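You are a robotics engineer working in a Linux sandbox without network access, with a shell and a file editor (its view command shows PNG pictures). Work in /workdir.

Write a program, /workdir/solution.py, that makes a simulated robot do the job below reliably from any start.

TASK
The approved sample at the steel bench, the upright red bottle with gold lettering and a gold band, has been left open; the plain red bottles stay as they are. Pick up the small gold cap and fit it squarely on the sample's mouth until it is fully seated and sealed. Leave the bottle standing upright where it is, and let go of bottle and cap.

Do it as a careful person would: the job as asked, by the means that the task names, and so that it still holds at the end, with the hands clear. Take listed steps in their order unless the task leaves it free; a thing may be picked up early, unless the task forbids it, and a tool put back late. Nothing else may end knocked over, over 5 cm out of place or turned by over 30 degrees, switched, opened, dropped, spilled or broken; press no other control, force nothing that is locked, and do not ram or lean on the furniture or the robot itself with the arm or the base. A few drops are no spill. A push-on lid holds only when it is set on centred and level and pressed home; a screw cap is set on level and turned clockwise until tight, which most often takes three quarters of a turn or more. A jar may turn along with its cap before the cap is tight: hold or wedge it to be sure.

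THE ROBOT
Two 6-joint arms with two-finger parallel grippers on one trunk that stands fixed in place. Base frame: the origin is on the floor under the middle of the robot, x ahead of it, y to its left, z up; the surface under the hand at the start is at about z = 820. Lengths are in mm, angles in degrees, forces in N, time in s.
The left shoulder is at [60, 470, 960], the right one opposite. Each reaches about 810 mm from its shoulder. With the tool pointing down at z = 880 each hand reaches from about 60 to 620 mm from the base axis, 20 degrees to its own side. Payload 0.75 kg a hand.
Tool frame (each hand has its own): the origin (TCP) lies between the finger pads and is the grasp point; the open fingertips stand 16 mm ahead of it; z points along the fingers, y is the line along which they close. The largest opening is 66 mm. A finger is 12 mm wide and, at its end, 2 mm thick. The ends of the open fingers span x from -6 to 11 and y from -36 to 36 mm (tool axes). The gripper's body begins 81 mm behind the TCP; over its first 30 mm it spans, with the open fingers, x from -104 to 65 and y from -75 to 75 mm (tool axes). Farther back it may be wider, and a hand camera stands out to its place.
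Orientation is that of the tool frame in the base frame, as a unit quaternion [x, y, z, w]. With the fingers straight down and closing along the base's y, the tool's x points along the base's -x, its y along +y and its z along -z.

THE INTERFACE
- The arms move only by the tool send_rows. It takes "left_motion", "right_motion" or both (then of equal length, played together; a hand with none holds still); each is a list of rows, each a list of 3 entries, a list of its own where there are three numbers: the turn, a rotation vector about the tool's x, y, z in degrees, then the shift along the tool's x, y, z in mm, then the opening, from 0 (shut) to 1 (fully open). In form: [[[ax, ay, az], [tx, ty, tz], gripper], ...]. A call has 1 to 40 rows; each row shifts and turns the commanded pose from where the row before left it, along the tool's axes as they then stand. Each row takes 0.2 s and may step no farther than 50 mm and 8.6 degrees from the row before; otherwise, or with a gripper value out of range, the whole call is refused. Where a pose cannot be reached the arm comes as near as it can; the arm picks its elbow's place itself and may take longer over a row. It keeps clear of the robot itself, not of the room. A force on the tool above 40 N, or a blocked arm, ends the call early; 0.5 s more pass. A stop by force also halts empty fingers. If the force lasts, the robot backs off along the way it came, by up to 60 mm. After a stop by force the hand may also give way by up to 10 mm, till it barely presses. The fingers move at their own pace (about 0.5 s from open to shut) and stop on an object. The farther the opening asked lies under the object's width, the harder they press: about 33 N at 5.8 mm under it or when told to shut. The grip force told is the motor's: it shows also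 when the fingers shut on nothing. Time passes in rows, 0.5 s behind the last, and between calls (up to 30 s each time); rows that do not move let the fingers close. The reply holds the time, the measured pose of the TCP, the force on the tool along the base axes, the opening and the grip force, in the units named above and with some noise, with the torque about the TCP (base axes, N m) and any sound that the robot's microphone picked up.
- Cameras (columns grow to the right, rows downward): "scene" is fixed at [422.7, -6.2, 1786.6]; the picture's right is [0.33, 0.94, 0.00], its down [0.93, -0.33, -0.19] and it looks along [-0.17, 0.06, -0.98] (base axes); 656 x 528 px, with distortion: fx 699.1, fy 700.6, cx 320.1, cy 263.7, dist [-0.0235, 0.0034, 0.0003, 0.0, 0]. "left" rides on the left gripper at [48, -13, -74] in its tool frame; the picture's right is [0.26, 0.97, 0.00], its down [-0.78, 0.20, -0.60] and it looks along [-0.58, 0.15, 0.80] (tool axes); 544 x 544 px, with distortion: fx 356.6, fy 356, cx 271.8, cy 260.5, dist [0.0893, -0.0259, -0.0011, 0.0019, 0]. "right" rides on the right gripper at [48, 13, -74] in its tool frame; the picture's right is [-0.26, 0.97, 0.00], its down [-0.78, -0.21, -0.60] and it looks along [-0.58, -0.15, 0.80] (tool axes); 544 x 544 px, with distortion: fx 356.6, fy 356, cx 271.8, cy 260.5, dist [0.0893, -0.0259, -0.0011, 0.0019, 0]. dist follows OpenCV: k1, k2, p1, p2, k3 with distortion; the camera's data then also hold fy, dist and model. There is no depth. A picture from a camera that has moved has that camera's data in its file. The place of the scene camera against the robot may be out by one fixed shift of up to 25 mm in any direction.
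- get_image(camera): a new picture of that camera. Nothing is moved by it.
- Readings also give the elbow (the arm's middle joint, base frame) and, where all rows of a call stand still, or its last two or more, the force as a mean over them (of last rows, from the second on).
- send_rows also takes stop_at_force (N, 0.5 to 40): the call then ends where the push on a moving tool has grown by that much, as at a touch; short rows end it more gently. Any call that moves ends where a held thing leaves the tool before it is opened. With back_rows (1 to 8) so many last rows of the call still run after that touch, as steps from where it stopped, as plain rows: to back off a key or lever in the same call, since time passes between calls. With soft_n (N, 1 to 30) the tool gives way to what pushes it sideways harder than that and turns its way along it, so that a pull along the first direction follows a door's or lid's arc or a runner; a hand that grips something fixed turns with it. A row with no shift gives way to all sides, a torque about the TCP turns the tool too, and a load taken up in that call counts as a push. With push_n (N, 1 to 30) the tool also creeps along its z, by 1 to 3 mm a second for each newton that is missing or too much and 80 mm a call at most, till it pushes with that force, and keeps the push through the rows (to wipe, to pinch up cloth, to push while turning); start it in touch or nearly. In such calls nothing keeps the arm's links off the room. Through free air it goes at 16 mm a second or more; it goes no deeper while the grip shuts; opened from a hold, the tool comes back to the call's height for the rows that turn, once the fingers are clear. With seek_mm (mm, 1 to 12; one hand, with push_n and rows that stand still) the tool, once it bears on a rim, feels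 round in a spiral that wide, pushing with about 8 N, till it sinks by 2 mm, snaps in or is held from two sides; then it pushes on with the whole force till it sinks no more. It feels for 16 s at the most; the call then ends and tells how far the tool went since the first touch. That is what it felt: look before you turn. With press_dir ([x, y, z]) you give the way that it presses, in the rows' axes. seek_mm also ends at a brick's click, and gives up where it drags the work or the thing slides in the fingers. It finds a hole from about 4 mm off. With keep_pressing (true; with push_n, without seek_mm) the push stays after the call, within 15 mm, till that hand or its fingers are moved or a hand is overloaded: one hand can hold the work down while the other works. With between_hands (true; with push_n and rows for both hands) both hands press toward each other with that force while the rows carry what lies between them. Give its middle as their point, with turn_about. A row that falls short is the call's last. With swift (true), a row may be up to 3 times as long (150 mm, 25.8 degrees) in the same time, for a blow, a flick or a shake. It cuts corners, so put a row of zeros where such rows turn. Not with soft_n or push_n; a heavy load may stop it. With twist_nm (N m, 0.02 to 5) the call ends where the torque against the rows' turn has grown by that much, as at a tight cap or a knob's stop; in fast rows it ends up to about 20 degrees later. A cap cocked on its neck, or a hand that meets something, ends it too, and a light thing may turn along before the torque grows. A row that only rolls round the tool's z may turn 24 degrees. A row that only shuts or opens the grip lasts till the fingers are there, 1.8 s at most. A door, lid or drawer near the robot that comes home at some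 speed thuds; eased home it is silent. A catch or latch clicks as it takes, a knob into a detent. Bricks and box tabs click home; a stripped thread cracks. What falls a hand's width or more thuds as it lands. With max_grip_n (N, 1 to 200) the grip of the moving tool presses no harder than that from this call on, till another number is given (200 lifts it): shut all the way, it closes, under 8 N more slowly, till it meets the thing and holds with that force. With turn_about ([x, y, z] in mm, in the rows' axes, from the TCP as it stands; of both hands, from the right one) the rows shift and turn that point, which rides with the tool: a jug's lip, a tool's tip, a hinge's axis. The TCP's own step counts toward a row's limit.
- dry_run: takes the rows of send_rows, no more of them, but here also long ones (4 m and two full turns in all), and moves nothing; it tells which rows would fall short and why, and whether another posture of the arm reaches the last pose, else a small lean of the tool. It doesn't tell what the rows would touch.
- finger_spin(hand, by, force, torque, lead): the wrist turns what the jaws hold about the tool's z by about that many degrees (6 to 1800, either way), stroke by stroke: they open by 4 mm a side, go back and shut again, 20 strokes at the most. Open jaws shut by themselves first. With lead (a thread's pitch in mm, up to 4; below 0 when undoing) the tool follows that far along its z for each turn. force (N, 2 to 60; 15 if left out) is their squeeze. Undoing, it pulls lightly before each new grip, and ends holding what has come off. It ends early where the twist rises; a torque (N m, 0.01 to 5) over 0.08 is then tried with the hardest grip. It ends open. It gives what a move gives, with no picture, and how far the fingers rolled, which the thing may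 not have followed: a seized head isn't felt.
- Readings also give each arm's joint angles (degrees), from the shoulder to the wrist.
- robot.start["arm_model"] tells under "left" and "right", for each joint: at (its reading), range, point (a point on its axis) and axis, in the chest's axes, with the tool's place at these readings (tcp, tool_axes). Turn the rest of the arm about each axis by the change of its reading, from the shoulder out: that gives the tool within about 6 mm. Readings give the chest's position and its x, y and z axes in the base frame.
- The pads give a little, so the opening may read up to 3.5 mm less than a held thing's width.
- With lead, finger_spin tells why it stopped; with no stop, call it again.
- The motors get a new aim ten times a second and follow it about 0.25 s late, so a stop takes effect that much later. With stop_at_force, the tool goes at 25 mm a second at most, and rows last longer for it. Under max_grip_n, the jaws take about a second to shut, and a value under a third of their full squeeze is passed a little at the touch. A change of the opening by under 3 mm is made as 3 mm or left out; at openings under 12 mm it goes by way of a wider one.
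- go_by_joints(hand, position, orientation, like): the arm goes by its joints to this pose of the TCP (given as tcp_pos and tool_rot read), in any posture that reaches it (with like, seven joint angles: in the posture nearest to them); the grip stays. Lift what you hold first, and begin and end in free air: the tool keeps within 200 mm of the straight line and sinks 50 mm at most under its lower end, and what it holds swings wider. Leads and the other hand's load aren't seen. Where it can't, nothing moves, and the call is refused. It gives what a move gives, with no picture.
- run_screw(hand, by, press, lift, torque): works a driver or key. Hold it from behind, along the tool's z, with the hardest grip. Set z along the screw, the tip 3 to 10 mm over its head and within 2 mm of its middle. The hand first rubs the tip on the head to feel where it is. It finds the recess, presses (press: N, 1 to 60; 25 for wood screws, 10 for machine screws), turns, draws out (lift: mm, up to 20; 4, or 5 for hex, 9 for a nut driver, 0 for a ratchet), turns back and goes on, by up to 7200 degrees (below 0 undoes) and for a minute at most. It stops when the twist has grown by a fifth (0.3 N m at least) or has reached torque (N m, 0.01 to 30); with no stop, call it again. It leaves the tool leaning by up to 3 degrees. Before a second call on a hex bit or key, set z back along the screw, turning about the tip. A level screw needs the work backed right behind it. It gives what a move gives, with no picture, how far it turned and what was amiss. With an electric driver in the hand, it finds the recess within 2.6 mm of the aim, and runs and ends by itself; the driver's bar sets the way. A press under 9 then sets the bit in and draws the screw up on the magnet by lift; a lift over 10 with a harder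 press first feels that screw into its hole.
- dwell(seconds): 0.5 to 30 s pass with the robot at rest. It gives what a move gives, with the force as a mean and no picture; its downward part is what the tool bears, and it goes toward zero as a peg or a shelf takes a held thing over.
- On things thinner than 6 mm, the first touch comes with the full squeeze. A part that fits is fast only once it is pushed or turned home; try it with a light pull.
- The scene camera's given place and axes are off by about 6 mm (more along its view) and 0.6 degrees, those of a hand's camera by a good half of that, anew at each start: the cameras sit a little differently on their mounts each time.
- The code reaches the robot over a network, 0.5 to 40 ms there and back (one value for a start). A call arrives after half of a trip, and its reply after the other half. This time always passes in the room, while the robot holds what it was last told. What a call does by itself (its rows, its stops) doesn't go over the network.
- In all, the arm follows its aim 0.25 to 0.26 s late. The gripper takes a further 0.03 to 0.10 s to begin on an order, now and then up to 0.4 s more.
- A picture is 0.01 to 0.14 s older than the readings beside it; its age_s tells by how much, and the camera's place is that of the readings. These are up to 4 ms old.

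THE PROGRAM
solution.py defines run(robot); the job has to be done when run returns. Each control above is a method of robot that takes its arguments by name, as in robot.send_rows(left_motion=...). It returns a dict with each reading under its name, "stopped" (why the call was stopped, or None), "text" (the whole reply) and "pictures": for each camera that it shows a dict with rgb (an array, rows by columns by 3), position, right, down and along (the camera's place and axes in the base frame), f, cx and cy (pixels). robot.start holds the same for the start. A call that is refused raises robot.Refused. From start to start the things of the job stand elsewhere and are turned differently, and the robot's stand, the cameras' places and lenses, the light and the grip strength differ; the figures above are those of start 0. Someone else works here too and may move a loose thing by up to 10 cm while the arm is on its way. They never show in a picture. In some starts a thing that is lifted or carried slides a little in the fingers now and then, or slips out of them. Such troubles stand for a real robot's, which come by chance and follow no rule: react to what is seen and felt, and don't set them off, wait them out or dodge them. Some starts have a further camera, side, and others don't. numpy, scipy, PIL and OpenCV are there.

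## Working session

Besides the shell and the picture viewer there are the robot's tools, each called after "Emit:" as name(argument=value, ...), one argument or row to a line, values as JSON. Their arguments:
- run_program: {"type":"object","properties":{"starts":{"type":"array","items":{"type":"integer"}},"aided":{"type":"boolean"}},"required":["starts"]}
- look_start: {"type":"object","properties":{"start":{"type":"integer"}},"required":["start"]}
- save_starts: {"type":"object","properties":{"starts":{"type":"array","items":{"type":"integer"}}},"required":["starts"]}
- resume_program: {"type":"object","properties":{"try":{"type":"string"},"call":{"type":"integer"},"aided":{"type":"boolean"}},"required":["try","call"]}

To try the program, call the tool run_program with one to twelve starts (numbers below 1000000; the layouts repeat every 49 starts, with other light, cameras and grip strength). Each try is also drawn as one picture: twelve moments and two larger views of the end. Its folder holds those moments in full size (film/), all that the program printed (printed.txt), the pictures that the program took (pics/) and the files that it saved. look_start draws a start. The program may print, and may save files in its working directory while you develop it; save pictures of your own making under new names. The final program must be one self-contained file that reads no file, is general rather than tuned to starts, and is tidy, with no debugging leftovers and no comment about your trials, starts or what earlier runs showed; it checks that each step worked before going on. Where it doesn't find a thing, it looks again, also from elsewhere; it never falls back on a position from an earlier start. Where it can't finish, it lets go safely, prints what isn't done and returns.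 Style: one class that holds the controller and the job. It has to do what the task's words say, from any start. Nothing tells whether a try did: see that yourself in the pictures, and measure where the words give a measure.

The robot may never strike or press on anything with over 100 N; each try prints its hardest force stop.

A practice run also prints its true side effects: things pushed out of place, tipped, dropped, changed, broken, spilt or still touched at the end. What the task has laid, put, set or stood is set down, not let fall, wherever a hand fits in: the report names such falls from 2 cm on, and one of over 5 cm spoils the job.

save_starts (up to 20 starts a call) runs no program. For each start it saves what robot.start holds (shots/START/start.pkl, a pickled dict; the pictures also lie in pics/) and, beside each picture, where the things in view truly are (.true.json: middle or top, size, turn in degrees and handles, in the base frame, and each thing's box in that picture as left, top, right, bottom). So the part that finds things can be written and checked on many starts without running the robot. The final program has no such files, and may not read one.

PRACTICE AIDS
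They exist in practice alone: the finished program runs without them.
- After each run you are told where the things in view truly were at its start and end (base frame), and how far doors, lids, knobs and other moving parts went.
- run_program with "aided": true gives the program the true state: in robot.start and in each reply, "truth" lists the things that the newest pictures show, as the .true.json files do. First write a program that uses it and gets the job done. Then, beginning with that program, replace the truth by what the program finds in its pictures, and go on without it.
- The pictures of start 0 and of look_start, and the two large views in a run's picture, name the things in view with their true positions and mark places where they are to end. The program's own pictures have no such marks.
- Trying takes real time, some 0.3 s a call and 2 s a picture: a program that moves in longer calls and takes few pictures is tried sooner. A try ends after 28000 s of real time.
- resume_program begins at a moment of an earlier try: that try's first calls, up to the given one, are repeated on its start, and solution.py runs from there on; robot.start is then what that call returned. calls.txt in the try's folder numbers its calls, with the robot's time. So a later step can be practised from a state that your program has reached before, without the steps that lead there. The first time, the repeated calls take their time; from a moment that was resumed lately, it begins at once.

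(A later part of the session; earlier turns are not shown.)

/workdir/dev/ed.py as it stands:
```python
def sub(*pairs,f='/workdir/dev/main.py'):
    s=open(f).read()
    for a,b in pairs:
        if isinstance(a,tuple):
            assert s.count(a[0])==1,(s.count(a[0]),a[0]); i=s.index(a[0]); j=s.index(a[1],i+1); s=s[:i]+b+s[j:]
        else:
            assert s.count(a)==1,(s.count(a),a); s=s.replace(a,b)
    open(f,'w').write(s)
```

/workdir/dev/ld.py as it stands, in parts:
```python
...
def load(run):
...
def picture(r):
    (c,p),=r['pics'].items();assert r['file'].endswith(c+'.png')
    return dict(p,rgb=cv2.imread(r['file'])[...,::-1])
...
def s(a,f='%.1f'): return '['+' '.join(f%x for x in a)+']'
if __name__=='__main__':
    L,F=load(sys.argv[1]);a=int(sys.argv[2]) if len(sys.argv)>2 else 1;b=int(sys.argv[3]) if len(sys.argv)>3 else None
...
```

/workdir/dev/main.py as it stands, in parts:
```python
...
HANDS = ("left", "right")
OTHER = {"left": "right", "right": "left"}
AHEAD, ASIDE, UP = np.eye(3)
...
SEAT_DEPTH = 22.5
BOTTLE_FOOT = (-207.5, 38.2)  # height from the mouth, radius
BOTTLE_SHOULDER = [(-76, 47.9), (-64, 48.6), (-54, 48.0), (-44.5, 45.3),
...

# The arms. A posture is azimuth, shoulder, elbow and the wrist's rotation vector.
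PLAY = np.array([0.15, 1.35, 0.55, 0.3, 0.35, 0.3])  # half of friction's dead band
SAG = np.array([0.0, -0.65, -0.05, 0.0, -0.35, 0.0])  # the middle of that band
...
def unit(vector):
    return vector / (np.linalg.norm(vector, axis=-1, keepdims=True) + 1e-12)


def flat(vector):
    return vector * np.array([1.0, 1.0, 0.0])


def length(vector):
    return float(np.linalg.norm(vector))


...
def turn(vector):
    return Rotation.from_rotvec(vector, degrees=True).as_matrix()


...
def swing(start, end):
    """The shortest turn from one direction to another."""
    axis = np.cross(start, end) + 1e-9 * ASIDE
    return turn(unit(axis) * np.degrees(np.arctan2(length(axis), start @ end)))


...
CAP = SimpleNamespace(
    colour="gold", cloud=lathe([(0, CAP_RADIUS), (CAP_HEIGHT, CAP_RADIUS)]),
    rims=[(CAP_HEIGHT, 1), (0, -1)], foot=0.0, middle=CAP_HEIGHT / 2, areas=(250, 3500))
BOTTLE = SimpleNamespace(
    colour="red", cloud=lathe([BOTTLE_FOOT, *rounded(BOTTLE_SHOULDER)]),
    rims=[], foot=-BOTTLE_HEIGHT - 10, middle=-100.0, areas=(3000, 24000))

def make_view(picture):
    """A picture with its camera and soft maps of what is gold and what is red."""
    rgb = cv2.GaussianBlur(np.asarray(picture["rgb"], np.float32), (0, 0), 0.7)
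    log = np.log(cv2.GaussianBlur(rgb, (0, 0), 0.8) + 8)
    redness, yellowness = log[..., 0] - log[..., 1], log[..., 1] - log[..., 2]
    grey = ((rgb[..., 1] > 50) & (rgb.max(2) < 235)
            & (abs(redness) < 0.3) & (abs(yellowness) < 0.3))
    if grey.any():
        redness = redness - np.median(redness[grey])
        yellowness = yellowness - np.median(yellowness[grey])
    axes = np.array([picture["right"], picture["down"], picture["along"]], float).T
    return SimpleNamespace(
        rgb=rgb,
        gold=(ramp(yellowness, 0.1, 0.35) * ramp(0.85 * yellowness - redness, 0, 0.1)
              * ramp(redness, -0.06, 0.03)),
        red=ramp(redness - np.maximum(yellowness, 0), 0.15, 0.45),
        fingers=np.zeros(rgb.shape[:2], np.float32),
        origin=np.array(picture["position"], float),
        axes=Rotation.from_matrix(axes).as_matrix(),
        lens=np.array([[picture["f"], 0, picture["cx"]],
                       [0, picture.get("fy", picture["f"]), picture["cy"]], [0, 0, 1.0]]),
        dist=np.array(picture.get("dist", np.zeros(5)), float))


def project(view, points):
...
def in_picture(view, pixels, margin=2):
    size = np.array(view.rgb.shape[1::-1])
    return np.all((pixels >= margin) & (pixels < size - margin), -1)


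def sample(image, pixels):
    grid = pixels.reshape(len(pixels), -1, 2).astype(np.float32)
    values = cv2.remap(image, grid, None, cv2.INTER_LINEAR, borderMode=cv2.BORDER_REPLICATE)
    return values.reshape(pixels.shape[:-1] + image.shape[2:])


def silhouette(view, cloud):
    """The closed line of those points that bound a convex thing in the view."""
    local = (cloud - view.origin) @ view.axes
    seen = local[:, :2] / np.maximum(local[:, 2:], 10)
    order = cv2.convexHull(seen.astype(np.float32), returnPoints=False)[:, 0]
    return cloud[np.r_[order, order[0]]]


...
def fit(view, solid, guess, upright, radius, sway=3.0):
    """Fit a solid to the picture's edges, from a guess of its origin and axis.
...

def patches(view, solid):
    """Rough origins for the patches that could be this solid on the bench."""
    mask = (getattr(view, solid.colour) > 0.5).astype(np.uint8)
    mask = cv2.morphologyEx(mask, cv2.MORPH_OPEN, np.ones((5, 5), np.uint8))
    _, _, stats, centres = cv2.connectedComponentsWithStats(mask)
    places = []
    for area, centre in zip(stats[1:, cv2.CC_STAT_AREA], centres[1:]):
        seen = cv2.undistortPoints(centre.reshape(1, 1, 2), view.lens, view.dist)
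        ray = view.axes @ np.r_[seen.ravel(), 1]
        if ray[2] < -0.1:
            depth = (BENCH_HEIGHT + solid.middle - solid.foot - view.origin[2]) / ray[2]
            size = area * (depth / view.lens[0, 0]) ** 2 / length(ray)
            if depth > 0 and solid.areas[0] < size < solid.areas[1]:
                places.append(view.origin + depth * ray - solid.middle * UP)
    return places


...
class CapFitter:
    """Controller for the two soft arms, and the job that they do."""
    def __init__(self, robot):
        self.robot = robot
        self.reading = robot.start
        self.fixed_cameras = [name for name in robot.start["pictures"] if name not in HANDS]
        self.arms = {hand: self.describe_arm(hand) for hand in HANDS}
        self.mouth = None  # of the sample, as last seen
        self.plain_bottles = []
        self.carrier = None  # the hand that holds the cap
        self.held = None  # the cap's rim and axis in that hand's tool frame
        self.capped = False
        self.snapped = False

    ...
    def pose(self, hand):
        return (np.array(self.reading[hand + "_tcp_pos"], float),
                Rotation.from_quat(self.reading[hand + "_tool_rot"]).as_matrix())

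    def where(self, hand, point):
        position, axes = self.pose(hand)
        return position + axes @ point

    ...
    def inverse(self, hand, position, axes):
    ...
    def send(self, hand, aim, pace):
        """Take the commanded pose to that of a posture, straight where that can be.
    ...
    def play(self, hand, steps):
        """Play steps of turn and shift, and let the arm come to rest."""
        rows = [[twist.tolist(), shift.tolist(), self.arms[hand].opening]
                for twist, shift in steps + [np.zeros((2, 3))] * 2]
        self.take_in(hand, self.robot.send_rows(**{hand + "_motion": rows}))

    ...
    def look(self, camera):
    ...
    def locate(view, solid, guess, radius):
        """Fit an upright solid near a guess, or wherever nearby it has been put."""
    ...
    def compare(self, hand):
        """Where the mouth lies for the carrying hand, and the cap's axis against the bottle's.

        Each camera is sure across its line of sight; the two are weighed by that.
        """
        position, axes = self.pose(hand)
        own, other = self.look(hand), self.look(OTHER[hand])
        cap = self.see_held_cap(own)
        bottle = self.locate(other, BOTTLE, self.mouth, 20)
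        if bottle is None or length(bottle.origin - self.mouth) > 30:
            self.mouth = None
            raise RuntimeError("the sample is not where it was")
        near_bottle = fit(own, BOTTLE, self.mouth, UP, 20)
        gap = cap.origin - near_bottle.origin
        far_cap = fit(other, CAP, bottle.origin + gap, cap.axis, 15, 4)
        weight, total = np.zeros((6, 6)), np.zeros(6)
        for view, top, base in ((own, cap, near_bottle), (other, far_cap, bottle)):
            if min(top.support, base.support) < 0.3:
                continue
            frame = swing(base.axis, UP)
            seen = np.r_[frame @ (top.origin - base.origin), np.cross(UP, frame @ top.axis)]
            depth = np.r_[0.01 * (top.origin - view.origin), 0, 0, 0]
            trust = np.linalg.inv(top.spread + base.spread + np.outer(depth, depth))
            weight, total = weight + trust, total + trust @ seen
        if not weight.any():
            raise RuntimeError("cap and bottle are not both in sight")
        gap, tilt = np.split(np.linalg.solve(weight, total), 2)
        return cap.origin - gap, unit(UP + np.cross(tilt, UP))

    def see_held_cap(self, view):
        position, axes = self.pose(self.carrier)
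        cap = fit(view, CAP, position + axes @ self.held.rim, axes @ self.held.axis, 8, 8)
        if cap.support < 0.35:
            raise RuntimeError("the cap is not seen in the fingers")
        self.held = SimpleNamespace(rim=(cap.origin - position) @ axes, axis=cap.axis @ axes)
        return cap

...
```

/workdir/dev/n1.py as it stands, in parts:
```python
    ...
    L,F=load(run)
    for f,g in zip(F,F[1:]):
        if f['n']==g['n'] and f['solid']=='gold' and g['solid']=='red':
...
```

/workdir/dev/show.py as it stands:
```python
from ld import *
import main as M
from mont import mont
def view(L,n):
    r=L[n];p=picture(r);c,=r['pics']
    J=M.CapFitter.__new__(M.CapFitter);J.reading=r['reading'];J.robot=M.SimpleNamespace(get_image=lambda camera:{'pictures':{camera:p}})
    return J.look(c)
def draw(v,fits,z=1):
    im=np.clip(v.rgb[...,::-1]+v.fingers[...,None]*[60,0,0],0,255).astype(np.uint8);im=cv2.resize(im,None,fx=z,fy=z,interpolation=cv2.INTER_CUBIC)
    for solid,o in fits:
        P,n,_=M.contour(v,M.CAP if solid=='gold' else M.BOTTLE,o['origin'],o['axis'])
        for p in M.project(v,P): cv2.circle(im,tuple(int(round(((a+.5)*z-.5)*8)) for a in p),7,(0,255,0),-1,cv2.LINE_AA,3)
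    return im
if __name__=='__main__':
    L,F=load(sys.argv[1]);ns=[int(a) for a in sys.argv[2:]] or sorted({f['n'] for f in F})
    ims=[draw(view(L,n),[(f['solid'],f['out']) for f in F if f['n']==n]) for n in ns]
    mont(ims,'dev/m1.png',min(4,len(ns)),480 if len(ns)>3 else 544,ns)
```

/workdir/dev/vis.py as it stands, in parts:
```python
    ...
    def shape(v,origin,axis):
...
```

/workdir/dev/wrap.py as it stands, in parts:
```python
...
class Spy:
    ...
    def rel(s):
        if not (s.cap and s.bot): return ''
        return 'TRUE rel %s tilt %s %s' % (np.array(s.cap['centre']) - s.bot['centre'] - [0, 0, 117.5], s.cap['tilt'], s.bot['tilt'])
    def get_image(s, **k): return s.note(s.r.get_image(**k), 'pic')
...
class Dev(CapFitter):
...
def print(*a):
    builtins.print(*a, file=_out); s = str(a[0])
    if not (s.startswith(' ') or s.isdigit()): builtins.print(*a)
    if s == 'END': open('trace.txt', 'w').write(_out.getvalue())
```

View /workdir/dev/m1.png

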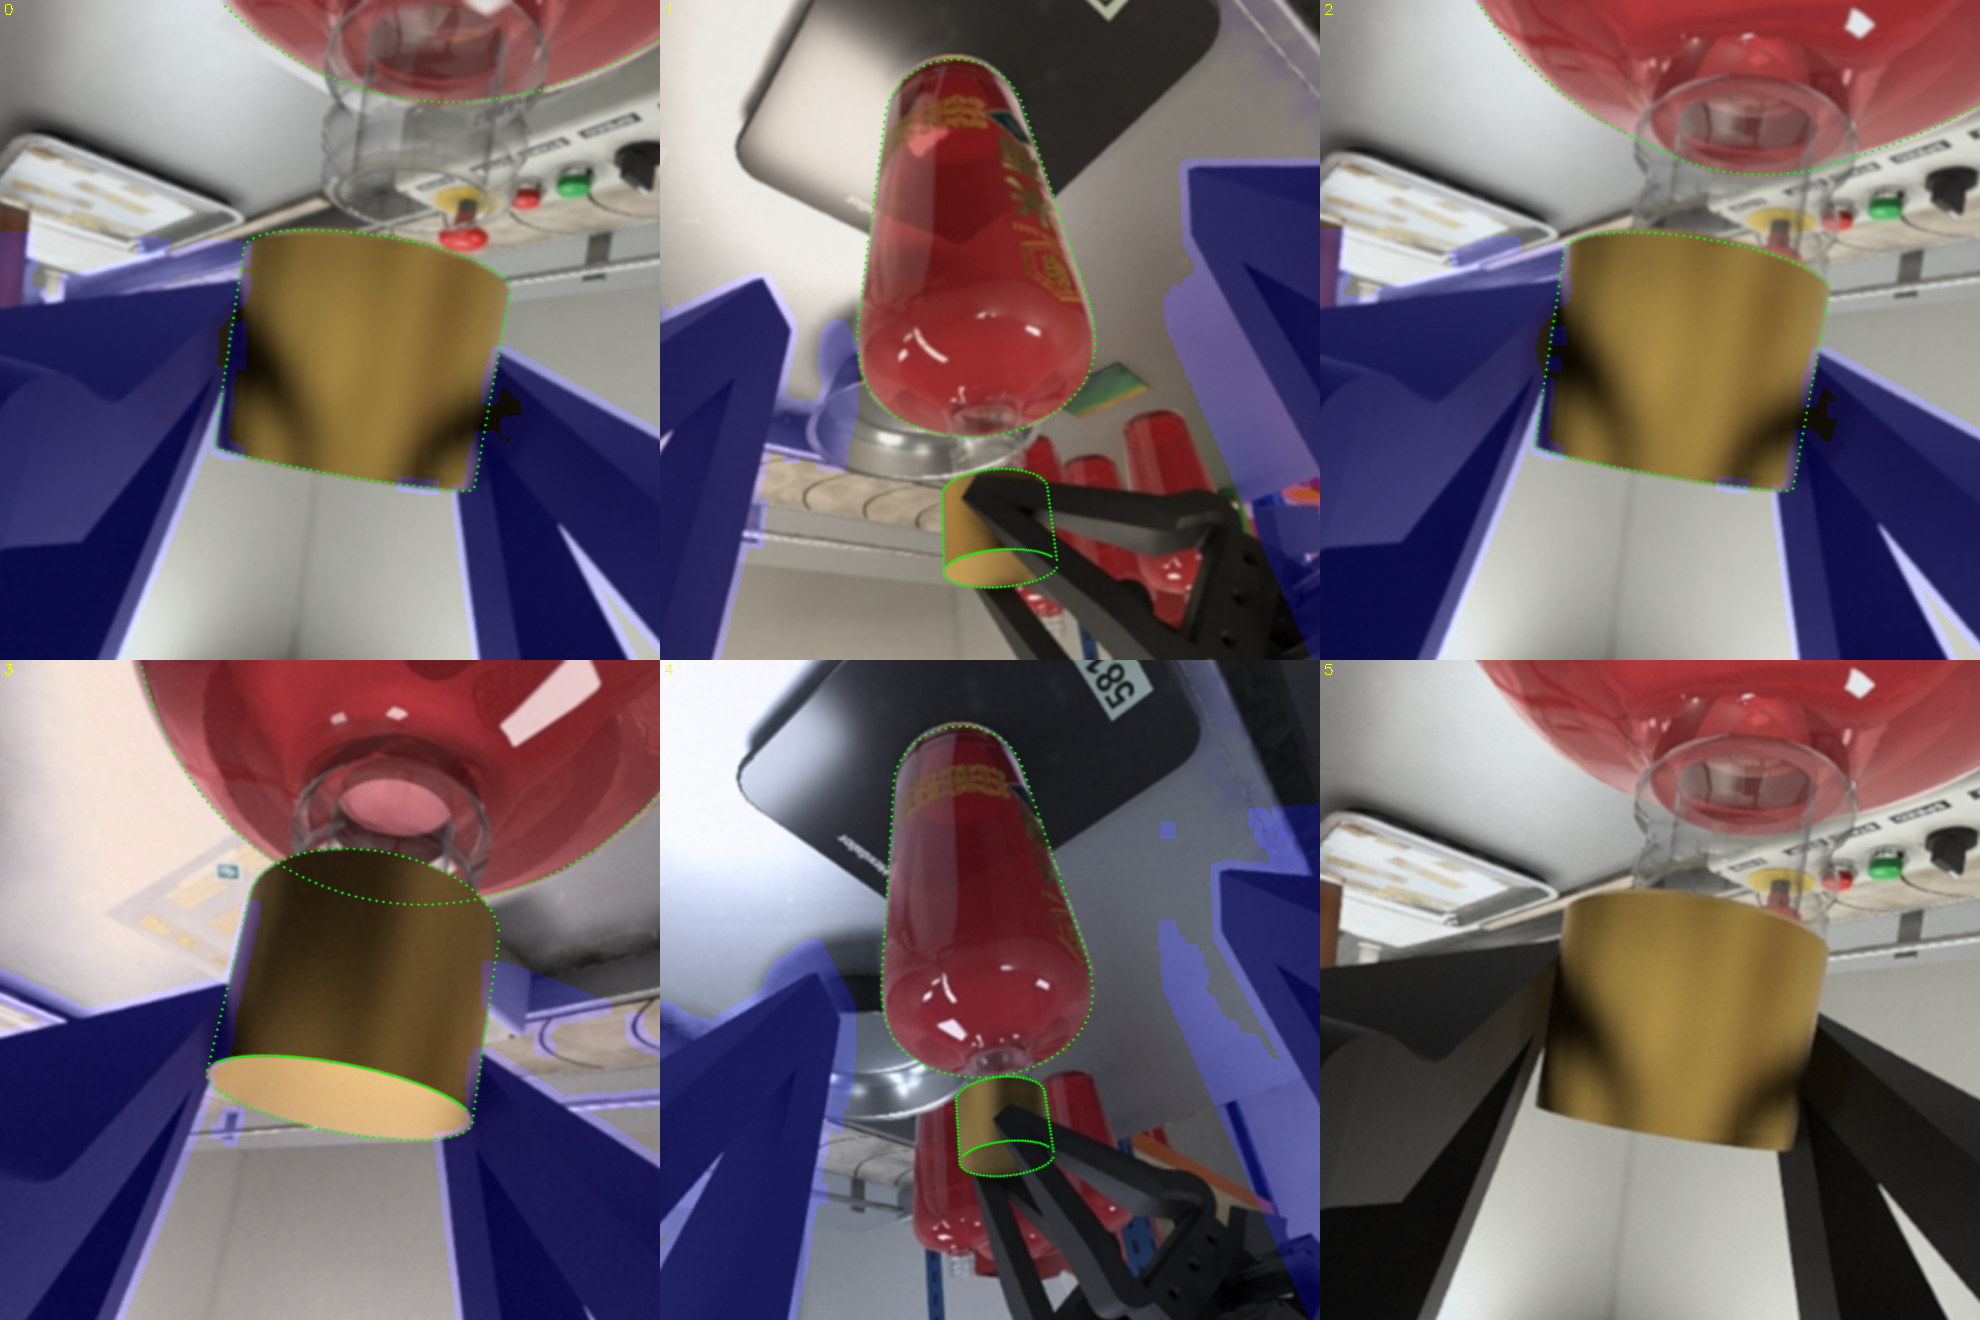

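```bash
cd /workdir; sed -i "s/for f,g in zip(F,F\[1:\]):/for f in F:/; s/if f\['n'\]==g\['n'\] and .*/if f['by']=='see_held_cap':/" dev/n1.py; python3 dev/n1.py runs/009_start0 runs/009_start7
```

```text
25 z14 err 1.0 roll -3 sc 5.3/1.3 | 28 z16 err 0.7 roll -3 sc 4.0/1.4 | 42 z12 err 0.9 roll -3 sc 4.3/1.7 | 54 z10 err 0.7 roll -3 sc 4.5/2.2 | 58 z0 err 0.7 roll -3 sc 3.6/1.7 | 63 z16 err 0.5 roll -3 sc 4.8/1.5 | 66 z18 err 0.5 roll -3 sc 5.0/1.7 | 76 z12 err 1.0 roll -3 sc 4.9/1.8 | 90 z12 err 0.7 roll -3 sc 5.0/1.8 | 94 z10 err -0.7 roll -4 sc 4.4/2.1 | 99 z10 err 0.0 roll -3 sc 4.6/2.0 | 102 z-0 err 0.1 roll -4 sc 2.5/1.9 | 107 z16 err 0.3 roll -3 sc 4.7/1.6 | 117 z10 err 0.7 roll -3 sc 5.1/2.1 | 121 z0 err -0.2 roll -4 sc 3.6/1.4 | 126 z18 err 0.9 roll -3 sc 3.9/2.3 | 129 z18 err 0.3 roll -3 sc 4.2/1.6 | 136 z8 err 1.0 roll -3 sc 5.8/2.8 | 139 z14 err 0.6 roll -3 sc 4.6/1.6 | 144 z12 err -0.7 roll -4 sc 4.3/2.0 | 150 z12 err -0.4 roll -4 sc 4.5/2.1 | 162 z10 err 0.8 roll -3 sc 4.4/2.5 | 165 z0 err 1.7 roll 3 sc 1.9/1.5 | 170 z20 err 0.3 roll -3 sc 4.4/1.7 | 173 z16 err 1.0 roll -3 sc 5.4/1.9 | 179 z10 err -0.1 roll -4 sc 4.7/1.7 | 182 z-0 err 0.6 roll -4 sc 2.8/1.9 | 187 z18 err -0.1 roll -4 sc 4.6/1.6 | 201 z14 err 0.3 roll -4 sc 3.8/1.8 | 208 z10 err -0.4 roll -4 sc 3.4/2.0 | 214 z8 err 0.4 roll -3 sc 3.9/1.6 | 218 z-0 err 0.1 roll -4 sc 2.7/2.1 | 
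24 z12 err -1.6 roll 1 sc 9.4/2.9 | 27 z14 err -0.1 roll 2 sc 8.5/2.6 | 30 z10 err 0.8 roll 2 sc 6.9/2.7 | 34 z0 err -0.2 roll 2 sc 5.3/1.8 | 39 z14 err 0.8 roll 2 sc 11.6/3.2 | 42 z16 err 0.4 roll 2 sc 8.9/2.5 | 47 z10 err 1.0 roll 2 sc 7.5/2.8 | 51 z-0 err -0.3 roll 1 sc 5.4/2.3 | 56 z16 err 0.2 roll 1 sc 9.7/3.5 | 59 z16 err 0.3 roll 1 sc 8.0/1.9 | 62 z8 err 0.6 roll 2 sc 8.1/2.6 | 66 z-0 err 0.3 roll 2 sc 5.3/2.0 | 69 z14 err -0.0 roll 1 sc 8.0/2.4 | 73 z16 err 0.4 roll 2 sc 7.0/2.2 | 76 z10 err 0.2 roll 1 sc 7.7/2.6 | 80 z-0 err 0.6 roll 2 sc 4.8/2.0 | 83 z16 err -0.1 roll 1 sc 5.0/2.5 | 86 z18 err -0.0 roll 2 sc 8.3/2.4 | 94 z8 err 0.1 roll 1 sc 8.1/2.2 | 97 z-2 err 0.1 roll 1 sc 5.0/1.8 | 
```

View /workdir/dev/m1.png

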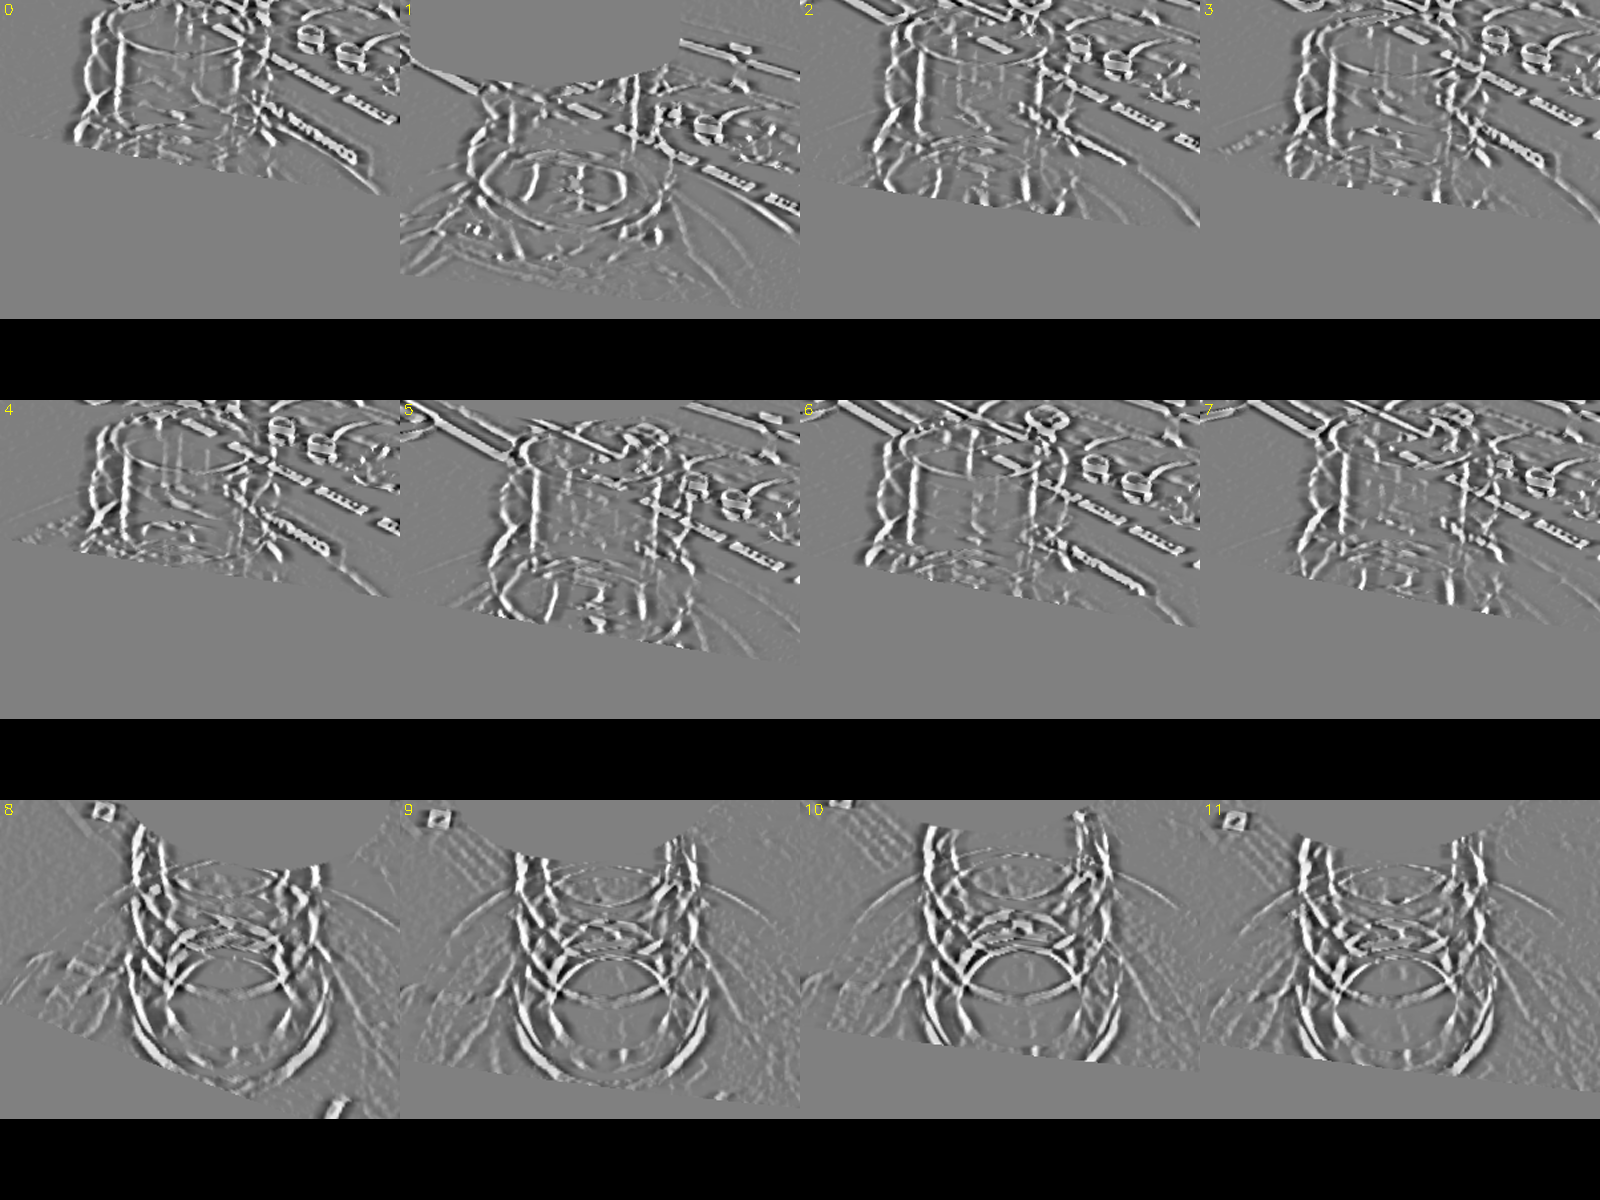

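```bash
cd /workdir; cat > dev/z.py <<'E'
from ed import sub
sub(('''def patches(view''','''def mirror_plane(view, mouth, axis, cap):
    """The plane through the camera about which the glass neck's dark lines are symmetric.

    Gives a point and an axis in that plane, its normal, and how far this plane
    stands out against the next best.
    """
    grey = np.log(view.rgb.mean(2) + 20)
    lines = cv2.morphologyEx(grey, cv2.MORPH_BLACKHAT, disc(7)).clip(max=0.12)
    hidden = np.zeros_like(grey)
    rim = project(view, silhouette(view, cap.origin + CAP.cloud @ swing(UP, cap.axis).T))
    hidden = cv2.dilate(cv2.fillConvexPoly(hidden, rim.astype(np.int32), 1), disc(9))
    across, heights = np.linspace(-30, 30, 301), np.arange(-30, 18, 0.2)
    first, second = np.meshgrid(across, across)
    pairs = (first - second > 12) & (first - second < 36) & (abs(first + second) < 20.1)
    bins = np.rint((first + second)[pairs] * 5).astype(int) + 100
    shifts = np.linspace(-10, 10, 201)
    middle, leads = mouth - 12 * axis, []
    for rolls in (np.arange(-7, 7.1, 1), np.arange(-1, 1.1, 0.25)):
        normal = unit(np.cross(axis, middle - view.origin))
        turns = [turn(np.cross(normal, axis) * roll) for roll in rolls]
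        plane = across[:, None] * normal + heights[:, None, None] * axis
        scores = []
        for rolled in turns:
            pixels = project(view, middle + plane @ rolled.T)
            patch = sample(lines, pixels)
            patch -= cv2.blur(patch, (21, 1))
            patch *= in_picture(view, pixels, 4) * (1 - sample(hidden, pixels))
            scores.append(np.bincount(bins, (patch.T @ patch)[pairs]))
        best, column = np.unravel_index(np.argmax(scores), np.shape(scores))
        tops = np.max(scores, axis=0)
        leads.append(tops.max() / (tops[abs(shifts - shifts[column]) > 1.5].max() + 0.1))
        middle, axis = middle + shifts[column] * turns[best] @ normal, turns[best] @ axis
    return middle, axis, unit(np.cross(axis, middle - view.origin)), leads[0]


def patches(view'''),
('''def make_view(''','''def disc(size):
    return cv2.getStructuringElement(cv2.MORPH_ELLIPSE, (size, size))


def make_view('''),
(('''BOTTLE_FOOT =''','''
# The arms.'''),'''BOTTLE_FOOT = (-206.0, 38.2)  # height from the mouth, radius
BOTTLE_SHOULDER = [(-74.5, 47.9), (-62.5, 48.6), (-52.5, 48.0), (-43.0, 45.3),
                   (-34.9, 36.7), (-29.3, 26.8), (-24.5, 17.6)]
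'''),
(('''        Each camera is sure across''','''    def see_held_cap'''),'''        The watching hand sees all of that, but badly along its line of sight;
        there the carrying hand's view of the neck sets it right.
        """
        own, other = self.look(hand), self.look(OTHER[hand])
        cap = self.see_held_cap(own)
        bottle = self.locate(other, BOTTLE, self.mouth, 20)
        if bottle is None or length(bottle.origin - self.mouth) > 30:
            self.mouth = None
            raise RuntimeError("the sample is not where it was")
        far_cap = fit(other, CAP, cap.origin, cap.axis, 30, 5)
        if far_cap.support < 0.3:
            raise RuntimeError("the watching hand does not see the cap")
        frame = swing(bottle.axis, UP)
        state = np.r_[frame @ (far_cap.origin - bottle.origin), np.cross(UP, frame @ far_cap.axis)]
        depth = np.r_[0.015 * (far_cap.origin - other.origin), 0, 0, 0]
        spread = far_cap.spread + bottle.spread + np.outer(depth, depth)
        if length(state[:2]) < 15:
            middle, axis, normal, lead = mirror_plane(own, cap.origin - state[:3], UP, cap)
            if lead > 1.25:
                side = swing(axis, UP) @ normal
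                effect = np.array([np.r_[side, 0, 0, 0], np.r_[0, 0, 0, np.cross(UP, side)]])
                seen = normal @ (cap.origin - middle), normal @ cap.axis
                doubt = effect @ spread @ effect.T + np.diag([0.25, np.radians(0.4)]) ** 2
                state += spread @ effect.T @ np.linalg.solve(doubt, seen - effect @ state)
        return cap.origin - state[:3], unit(UP + np.cross(state[3:], UP))

'''))
E
python3 dev/z.py; cat > dev/rc.py <<'E'
"""replay compare() on logged runs"""
from ld import *
import main as M
from main import *
from multiprocessing import Pool
def replay(run):
    cv2.setNumThreads(1)
    L,F=load(run);out=[];lead=[0]
    mp=M.mirror_plane
    def spy(*a):
        r=mp(*a);lead[0]=r[-1];return r
    M.mirror_plane=spy
    for r in L:
        if 'gap' not in r or not r['cap']: continue
        a,b=L[r['n']-1],r;(h,),(o,)=a['pics'],b['pics']
        f=[f for f in F if f['n']==a['n']][0]
        J=CapFitter.__new__(CapFitter);J.reading=r['reading'];J.carrier=h;P={h:picture(a),o:picture(b)}
        J.robot=SimpleNamespace(get_image=lambda camera:{'pictures':{camera:P[camera]}})
        p,R=J.pose(h);J.held=SimpleNamespace(rim=(f['guess']-p)@R,axis=f['up']@R);J.mouth=[f for f in F if f['n']==b['n']][0]['guess'];lead[0]=0
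        try: m,ax=J.compare(h)[:2]
        except RuntimeError as e: print(run,r['n'],e);continue
        T=rel(r);g=J.where(h,J.held.rim)-m;u=unit(flat(R[:,2]));t=np.cross(UP,u)
        if np.hypot(*T[:2])<6: out.append([r['n'],T[2],(g-T)@u,(g-T)@t,(g-T)[2],np.degrees(np.hypot(*ax[:2]))-r['cap']['tilt'],lead[0]])
    M.mirror_plane=mp
    return np.array(out)
if __name__=='__main__':
    A=[]
    for run,o in zip(sys.argv[1:],Pool(2).map(replay,sys.argv[1:])):
        if not len(o): continue
        A.append(o[:,2:6].mean(0));print(run[5:],len(o),'rad tan z tilt mean',s(o[:,2:6].mean(0),'%.2f'),'sd',s(o[:,2:6].std(0),'%.2f'),'lead',s(np.percentile(o[:,6],[0,50])),'bad',[int(x[0]) for x in o if np.hypot(*x[2:4])>1.5])
    print('all',s(np.mean(A,0),'%.2f'),s(np.std(A,0),'%.2f'))
E
export OMP_NUM_THREADS=1; time python3 dev/rc.py runs/009_start0 runs/009_start7
cat > dev/e5.py <<'E'

def work(s):
    h='left';s.mouth=np.array(s.robot.bot['centre'])+[0,0,104]
    p,R=s.pose(h);p=p+[0,0,25];arm=s.arms[h]
    q=s.inverse(h,p,R);s.send(h,q,30)
    def A():
        for i in range(10): s.play(h,[(np.zeros(3),np.array([0,0.01*(-1)**i,0]))])
    def B():
        for i in range(10): s.play(h,[(np.zeros(3),np.array([0,0.3*(-1)**i,0]))])
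    def C():
        for i in range(10): arm.aim=None;s.send(h,q,30)
    def D():
        for i in range(10): s.play(h,[(np.zeros(3),UP@R*10)]*3+[(np.zeros(3),-UP@R*5)]*6)
    def E():
        for i in range(12): s.play(h,[(np.zeros(3),-UP@R*1.5)])
    def F():
        for i in range(10): s.play(h,[(np.zeros(3),-UP@R*.04)]*25)
    for f in(A,B,C,D,E,F): f()
Dev.work=work
E
cat dev/main.py dev/wrap.py dev/e5.py > solution.py
```

```text
009_start0 31 rad tan z tilt mean [-0.36 0.76 -0.28 -0.61] sd [0.36 1.01 0.50 0.61] lead [1.0 1.8] bad [59, 103, 166, 183, 219]
009_start7 20 rad tan z tilt mean [-0.56 0.02 -0.93 -0.17] sd [0.54 0.47 0.39 0.57] lead [1.5 2.1] bad [70, 98]
all [-0.46 0.39 -0.60 -0.39] [0.10 0.37 0.32 0.22]
real	0m15.698s
user	0m23.148s
sys	0m1.864s
```

Emit:
resume_program(
  try="runs/009_start0",
  call=27,
  aided=true,
)

```text
start 0: the program crashed; ended at 29 s after 0 calls; force stops 0; side effects: sample bottle/cap is still touched; picture: runs/010_start0/film.png
truly, at the start (base frame, mm): approved sample bottle middle [390.0, -56.0, 942.0], turned -90.0 degrees; bench scale tare button middle [294.0, -111.0, 839.0], slid to -0.0 (shut 0.0, open 2.0); bench scale middle [380.0, -56.0, 829.0], turned -90.0 degrees; gold bottle cap middle [450.0, 144.0, 833.0], turned -90.0 degrees
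truly, at the end (base frame, mm): approved sample bottle middle [390.0, -56.0, 942.0], turned -90.0 degrees; gold bottle cap middle [386.0, -59.0, 1076.0], turned -108.0 degrees; bench scale middle [380.0, -56.0, 829.0], turned -90.0 degrees; bench scale tare button middle [294.0, -111.0, 839.0], slid to -0.0 (shut 0.0, open 2.0); gold band decal middle [533.0, -255.0, 820.0], its own corners [[517.0, -180.0, 820.0], [523.0, -330.0, 820.0], [549.0, -330.0, 820.0], [543.0, -180.0, 820.0]], 100% lying open; gold band decal middle [576.0, -255.0, 820.0], its own corners [[563.0, -180.0, 820.0], [563.0, -330.0, 820.0], [589.0, -330.0, 820.0], [589.0, -180.0, 820.0]], 100% lying open; steel water bowl middle [635.0, 94.0, 850.0], turned -90.0 degrees; film with spare decals middle [578.0, -285.0, 820.0], its own corners [[511.0, -165.0, 820.0], [510.0, -405.0, 820.0], [645.0, -405.0, 820.0], [646.0, -165.0, 820.0]], 100% lying open; flaked band decal middle [619.0, -255.0, 820.0], its own corners [[609.0, -180.0, 820.0], [603.0, -330.0, 820.0], [629.0, -330.0, 820.0], [635.0, -180.0, 820.0]], 100% lying open; speed dial middle [711.0, -203.0, 890.0], turned to 90.0 degrees (shut 0.0, open 180.0); green rubber squeegee middle [560.0, 254.0, 822.0], turned -102.0 degrees
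truly, parts that move: bench scale tare button slides from 0 (shut) to 2 (open) mm: -0 at the start, -0 to -0 on the way, -0 at the end; conveyor main switch turns from 0 (shut) to 90 (open) degrees: 90 at the start, 90 to 90 on the way, 90 at the end; speed dial turns from 0 (shut) to 180 (open) degrees: 90 at the start, 90 to 90 on the way, 90 at the end; green start key slides from 0 (shut) to 6 (open) mm: -0 at the start, -0 to -0 on the way, -0 at the end; red stop key slides from 0 (shut) to 6 (open) mm: -0 at the start, -0 to -0 on the way, -0 at the end
Traceback (most recent call last):
  File "solution.py", line 931, in run
    spy = Spy(robot); spy.job = job = Dev(spy)
                                      ~~~^^^^^
  File "solution.py", line 348, in __init__
    self.arms = {hand: self.describe_arm(hand) for hand in HANDS}
                       ~~~~~~~~~~~~~~~~~^^^^^^
  File "solution.py", line 363, in describe_arm
    camera = start["pictures"][hand]
             ~~~~~~~~~~~~~~~~~^^^^^^
KeyError: 'left'
```

```bash
cd /workdir; cat > dev/z.py <<'E'
from ed import sub
sub(('''    spy = Spy(robot); spy.job = job = Dev(spy)
''','''    spy = Spy(robot)
    if not all(c in (robot.start.get('pictures') or {}) for c in HANDS):
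        o = {h: float(robot.start[h + '_gripper_width'] > 60) for h in HANDS}
        spy.start = dict(robot.start, pictures={c: spy.get_image(camera=c)['pictures'][c] for c in ('scene',) + HANDS})
        spy.start.setdefault('arm_model', {h: dict(point=np.array([[60.0, 470.0, -48.1], [60.0, 470.0, 0.0], [60.0, 470.0, 0.0], [132.1, 345.8, 270.0], [223.7, 188.0, 352.0], [269.5, 109.1, 392.9]]) * (1, g, 1), tcp=[268.2, g * 111.3, 193.2]) for h, g in zip(HANDS, (1, -1))})
    spy.job = job = Dev(spy)
    if spy.start is not robot.start:
        for h in HANDS: job.arms[h].opening = o[h]
'''),f='/workdir/dev/wrap.py')
E
python3 dev/z.py; cat dev/main.py dev/wrap.py dev/e5.py > solution.py; wc -l dev/main.py
```

```text
876 dev/main.py
```

Emit:
resume_program(
  try="runs/009_start0",
  call=27,
  aided=true,
)

```text
start 0: the program ran to its end; ended at 160 s after 66 calls; force stops 0; side effects: sample bottle/cap is still touched; picture: runs/011_start0/film.png
truly, at the start (base frame, mm): approved sample bottle middle [390.0, -56.0, 942.0], turned -90.0 degrees; bench scale tare button middle [294.0, -111.0, 839.0], slid to -0.0 (shut 0.0, open 2.0); bench scale middle [380.0, -56.0, 829.0], turned -90.0 degrees; gold bottle cap middle [450.0, 144.0, 833.0], turned -90.0 degrees
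truly, at the end (base frame, mm): approved sample bottle middle [390.0, -56.0, 942.0], turned -90.0 degrees; gold bottle cap middle [387.0, -59.0, 1079.0], turned -108.0 degrees; bench scale middle [380.0, -56.0, 829.0], turned -90.0 degrees; bench scale tare button middle [294.0, -111.0, 839.0], slid to -0.0 (shut 0.0, open 2.0); gold band decal middle [533.0, -255.0, 820.0], its own corners [[517.0, -180.0, 820.0], [523.0, -330.0, 820.0], [549.0, -330.0, 820.0], [543.0, -180.0, 820.0]], 100% lying open; gold band decal middle [576.0, -255.0, 820.0], its own corners [[563.0, -180.0, 820.0], [563.0, -330.0, 820.0], [589.0, -330.0, 820.0], [589.0, -180.0, 820.0]], 100% lying open; steel water bowl middle [635.0, 94.0, 850.0], turned -90.0 degrees; conveyor main switch middle [711.0, -157.0, 890.0], turned to 90.0 degrees (shut 0.0, open 90.0); film with spare decals middle [578.0, -285.0, 820.0], its own corners [[511.0, -165.0, 820.0], [510.0, -405.0, 820.0], [645.0, -405.0, 820.0], [646.0, -165.0, 820.0]], 100% lying open; flaked band decal middle [619.0, -255.0, 820.0], its own corners [[609.0, -180.0, 820.0], [603.0, -330.0, 820.0], [629.0, -330.0, 820.0], [635.0, -180.0, 820.0]], 100% lying open; speed dial middle [711.0, -203.0, 890.0], turned to 90.0 degrees (shut 0.0, open 180.0); green start key middle [711.0, -246.0, 893.0], slid to -0.0 (shut 0.0, open 6.0); red stop key middle [711.0, -284.0, 893.0], slid to -0.0 (shut 0.0, open 6.0); green rubber squeegee middle [560.0, 254.0, 822.0], turned -102.0 degrees
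truly, parts that move: bench scale tare button slides from 0 (shut) to 2 (open) mm: -0 at the start, -0 to -0 on the way, -0 at the end; conveyor main switch turns from 0 (shut) to 90 (open) degrees: 90 at the start, 90 to 90 on the way, 90 at the end; speed dial turns from 0 (shut) to 180 (open) degrees: 90 at the start, 90 to 90 on the way, 90 at the end; green start key slides from 0 (shut) to 6 (open) mm: -0 at the start, -0 to -0 on the way, -0 at the end; red stop key slides from 0 (shut) to 6 (open) mm: -0 at the start, -0 to -0 on the way, -0 at the end
The cap is seated on the sample.
END t 159.7 calls 67 snapped False dips [] TRUE rel [-3.  -3.  19.5] tilt 3 0 maxtilt 0 stops 0
```

```bash
cd /workdir; cat > dev/z.py <<'E'
from ld import *
from main import *
L,F=load('runs/011_start0');R=[r for r in L if 'hand' in r]
sh=np.array([60,470,960.]);p0=np.array(R[0]['left_tcp_pos']);u=unit(flat(p0-sh));t=np.cross(UP,u);B=np.array([u,t,UP])
def tau(r):
    p=np.array(r['left_tcp_pos']);A=Rotation.from_quat(r['left_tool_rot']).as_matrix();f=np.array(r['left_force']);T=np.array(r['left_ft_torque'])
    m=lambda o:np.cross(p-o,f)/1e3+T
    return -np.array([m(sh)[2],m(sh)@t,m(np.array(r['left_elbow']))@t,m(p-200*A[:,2])@t])
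i=1
for name,n in zip('ABCDEF',(10,10,10,10,12,10)):
    S=R[i:i+n];i+=n;print(name,'dt %.1f'%(S[-1]['t']-S[-2]['t']))
    P=np.array([B@(r['left_tcp_pos']-p0) for r in S]).T;T=np.array([tau(r) for r in S]).T
    for k,x in zip(('rad','tan','z','Tw','Ts','Te','Tp'),[*P,*T]): print('  ',k,s(x))
E
python3 dev/z.py
```

```text
A dt 1.1
   rad [0.2 0.2 0.2 0.2 0.2 0.2 0.2 0.2 0.2 0.2]
   tan [0.3 0.3 0.3 0.3 0.3 0.3 0.3 0.3 0.3 0.3]
   z [1.5 1.5 1.5 1.5 1.5 1.5 1.5 1.5 1.5 1.5]
   Tw [-0.0 0.2 -0.0 0.6 0.4 -0.3 0.4 0.3 -0.2 -0.0]
   Ts [-1.8 -1.0 -0.3 -1.1 -0.8 -1.3 -0.6 -1.3 -0.9 -1.1]
   Te [-5.4 -5.0 -4.6 -5.0 -4.7 -5.3 -4.7 -5.1 -4.7 -4.8]
   Tp [-3.0 -3.0 -2.9 -2.9 -2.8 -3.1 -2.9 -3.0 -2.8 -2.8]
B dt 1.2
   rad [0.2 0.2 0.2 0.2 0.2 0.3 0.3 0.5 0.5 0.5]
   tan [0.3 0.3 0.3 0.3 0.3 0.4 0.4 0.4 0.4 0.4]
   z [1.5 1.5 1.5 1.5 1.5 1.1 1.1 1.3 1.3 1.3]
   Tw [-0.4 0.4 0.1 0.7 -0.4 -0.1 -0.2 0.2 -0.4 -0.5]
   Ts [-0.0 -0.1 -0.6 -0.7 1.1 0.3 -0.3 -0.8 -0.6 -1.2]
   Te [-2.8 -2.9 -3.0 -3.1 -0.9 -2.7 -3.3 -4.6 -4.6 -5.1]
   Tp [-1.8 -1.8 -1.8 -1.9 -1.0 -2.0 -2.2 -2.8 -2.9 -3.1]
C dt 0.7
   rad [0.5 0.5 0.5 0.5 0.5 0.5 0.5 0.5 0.5 0.5]
   tan [0.4 0.4 0.4 0.4 0.4 0.4 0.4 0.4 0.4 0.4]
   z [1.3 1.3 1.3 1.3 1.3 1.3 1.3 1.3 1.3 1.3]
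   Tw [0.0 -0.2 -0.1 0.4 -0.0 0.2 0.1 0.5 0.1 -0.1]
   Ts [0.1 -0.2 0.4 0.1 0.3 0.2 0.5 0.3 0.4 0.9]
   Te [-2.5 -2.4 -2.0 -2.4 -2.1 -2.4 -2.2 -2.0 -2.5 -1.8]
   Tp [-1.7 -1.6 -1.4 -1.7 -1.5 -1.7 -1.6 -1.4 -1.8 -1.5]
D dt 2.7
   rad [2.4 2.1 2.0 1.8 1.6 1.5 1.2 1.6 2.2 2.2]
   tan [0.6 0.8 1.0 1.0 1.1 1.0 0.5 0.6 0.7 0.8]
   z [6.0 5.2 4.8 3.9 4.3 4.3 2.9 5.6 7.2 9.4]
   Tw [0.5 -0.5 -0.2 -0.6 -0.3 -0.2 -0.1 0.3 1.1 -0.5]
   Ts [3.0 2.9 3.0 2.5 2.0 2.0 2.1 2.5 3.1 2.8]
   Te [2.7 2.9 2.9 2.9 2.9 2.9 3.2 3.2 3.1 2.9]
   Tp [0.9 1.1 1.1 1.2 1.3 1.3 1.5 1.4 1.2 1.1]
E dt 1.1
   rad [2.3 1.8 1.6 2.1 1.2 1.3 1.1 1.0 1.1 1.2 1.3 1.3]
   tan [0.8 0.9 0.9 1.0 0.8 0.9 1.0 1.0 1.0 1.0 1.2 0.9]
   z [8.2 3.5 3.1 2.4 -0.5 -1.8 -4.3 -5.8 -8.1 -7.9 -8.8 -9.9]
   Tw [-0.0 -0.5 -0.1 0.4 0.1 -0.4 -0.5 -0.1 -0.2 -0.3 -0.2 0.3]
   Ts [3.0 2.3 3.0 3.0 2.6 2.5 2.9 2.1 2.4 2.2 2.8 2.9]
   Te [2.9 2.9 3.3 3.1 3.3 3.0 3.4 2.9 3.1 0.8 3.0 3.0]
   Tp [1.0 1.2 1.3 1.1 1.4 1.2 1.4 1.2 1.3 -0.2 1.1 1.1]
F dt 5.9
   rad [1.3 1.3 1.3 1.3 1.3 1.3 1.3 1.3 1.3 1.3]
   tan [0.9 0.9 0.9 0.9 0.9 0.9 0.9 0.9 0.9 0.9]
   z [-10.0 -10.0 -10.0 -10.1 -10.1 -10.1 -10.1 -10.2 -10.2 -10.2]
   Tw [0.6 0.4 -0.1 -0.1 -0.7 0.2 0.2 0.4 -0.3 -0.1]
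   Ts [3.0 2.8 3.2 2.7 3.0 2.6 2.8 3.2 2.5 2.4]
   Te [3.0 2.9 3.0 2.7 3.0 2.4 2.9 3.0 2.4 2.4]
   Tp [1.1 1.1 1.1 0.9 1.1 0.8 1.0 1.0 0.8 0.8]
```

```bash
cd /workdir; cat > dev/e5.py <<'E'

def work(s):
    h='left'
    p,R=s.pose(h);p=p+[0,0,35];arm=s.arms[h]
    q=s.inverse(h,p,R);s.send(h,q,30)
    for j,d,n in((0,.06,9),(2,.25,10),(1,.3,12),(4,.2,8),(5,.2,6)):
        for sg in(1,-1):
            for i in range(n):
                q=q+np.eye(6)[j]*d*sg;arm.aim=None;s.send(h,q,30)
            s.play(h,[])
Dev.work=work
E
cat dev/main.py dev/wrap.py dev/e5.py > solution.py
cat > dev/z.py <<'E'
from ld import *
from main import *
L,F=load(sorted(glob.glob('runs/*'))[-1]);R=[r for r in L if 'hand' in r]
sh=np.array([60,470,960.]);p0=np.array(R[0]['left_tcp_pos']);u=unit(flat(p0-sh));t=np.cross(UP,u);B=np.array([u,t,UP])
i=1
for j,n in((0,9),(2,10),(1,12),(4,8),(5,6)):
    S=R[i:i+2*n+2];i+=2*n+2;print(j,'dt %.1f'%(S[-2]['t']-S[-3]['t']))
    P=np.array([B@(r['left_tcp_pos']-p0) for r in S]).T
    for k,x in zip(('rad','tan','z'),P): print('  ',k,s(x))
    print('   lag',s([r['aim'][j]-r['q'][j] for r in S],'%.2f'))
E
```

```text
(no output)
```

Emit:
resume_program(
  try="runs/009_start0",
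  call=27,
)

```text
start 0: the program ran to its end; ended at 105 s after 104 calls; force stops 0; side effects: sample bottle/cap is still touched; picture: runs/012_start0/film.png
truly, at the start (base frame, mm): approved sample bottle middle [390.0, -56.0, 942.0], turned -90.0 degrees; bench scale tare button middle [294.0, -111.0, 839.0], slid to -0.0 (shut 0.0, open 2.0); bench scale middle [380.0, -56.0, 829.0], turned -90.0 degrees; gold bottle cap middle [450.0, 144.0, 833.0], turned -90.0 degrees
truly, at the end (base frame, mm): approved sample bottle middle [390.0, -56.0, 942.0], turned -90.0 degrees; gold bottle cap middle [391.0, -62.0, 1080.0], turned -108.0 degrees; bench scale tare button middle [294.0, -111.0, 839.0], slid to -0.0 (shut 0.0, open 2.0); bench scale middle [380.0, -56.0, 829.0], turned -90.0 degrees; gold band decal middle [533.0, -255.0, 820.0], its own corners [[517.0, -180.0, 820.0], [523.0, -330.0, 820.0], [549.0, -330.0, 820.0], [543.0, -180.0, 820.0]], 100% lying open; gold band decal middle [576.0, -255.0, 820.0], its own corners [[563.0, -180.0, 820.0], [563.0, -330.0, 820.0], [589.0, -330.0, 820.0], [589.0, -180.0, 820.0]], 100% lying open; steel water bowl middle [635.0, 94.0, 850.0], turned -90.0 degrees; conveyor main switch middle [711.0, -157.0, 890.0], turned to 90.0 degrees (shut 0.0, open 90.0); film with spare decals middle [578.0, -285.0, 820.0], its own corners [[511.0, -165.0, 820.0], [510.0, -405.0, 820.0], [645.0, -405.0, 820.0], [646.0, -165.0, 820.0]], 100% lying open; flaked band decal middle [619.0, -255.0, 820.0], its own corners [[609.0, -180.0, 820.0], [603.0, -330.0, 820.0], [629.0, -330.0, 820.0], [635.0, -180.0, 820.0]], 100% lying open; speed dial middle [711.0, -203.0, 890.0], turned to 90.0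 degrees (shut 0.0, open 180.0); green start key middle [711.0, -246.0, 893.0], slid to -0.0 (shut 0.0, open 6.0); red stop key middle [711.0, -284.0, 893.0], slid to -0.0 (shut 0.0, open 6.0); green rubber squeegee middle [560.0, 254.0, 822.0], turned -102.0 degrees; gold name decal middle [576.0, -372.0, 820.0], its own corners [[526.0, -357.0, 820.0], [528.0, -393.0, 820.0], [626.0, -387.0, 820.0], [624.0, -351.0, 820.0]], 100% lying open
truly, parts that move: bench scale tare button slides from 0 (shut) to 2 (open) mm: -0 at the start, -0 to -0 on the way, -0 at the end; conveyor main switch turns from 0 (shut) to 90 (open) degrees: 90 at the start, 90 to 90 on the way, 90 at the end; speed dial turns from 0 (shut) to 180 (open) degrees: 90 at the start, 90 to 90 on the way, 90 at the end; green start key slides from 0 (shut) to 6 (open) mm: -0 at the start, -0 to -0 on the way, -0 at the end; red stop key slides from 0 (shut) to 6 (open) mm: -0 at the start, -0 to -0 on the way, -0 at the end; emergency stop slides from 0 (shut) to 9 (open) mm: 0 at the start, 0 to 0 on the way, 0 at the end
The cap is seated on the sample.
END t 104.8 calls 105 snapped False dips []  maxtilt 0 stops 0
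```

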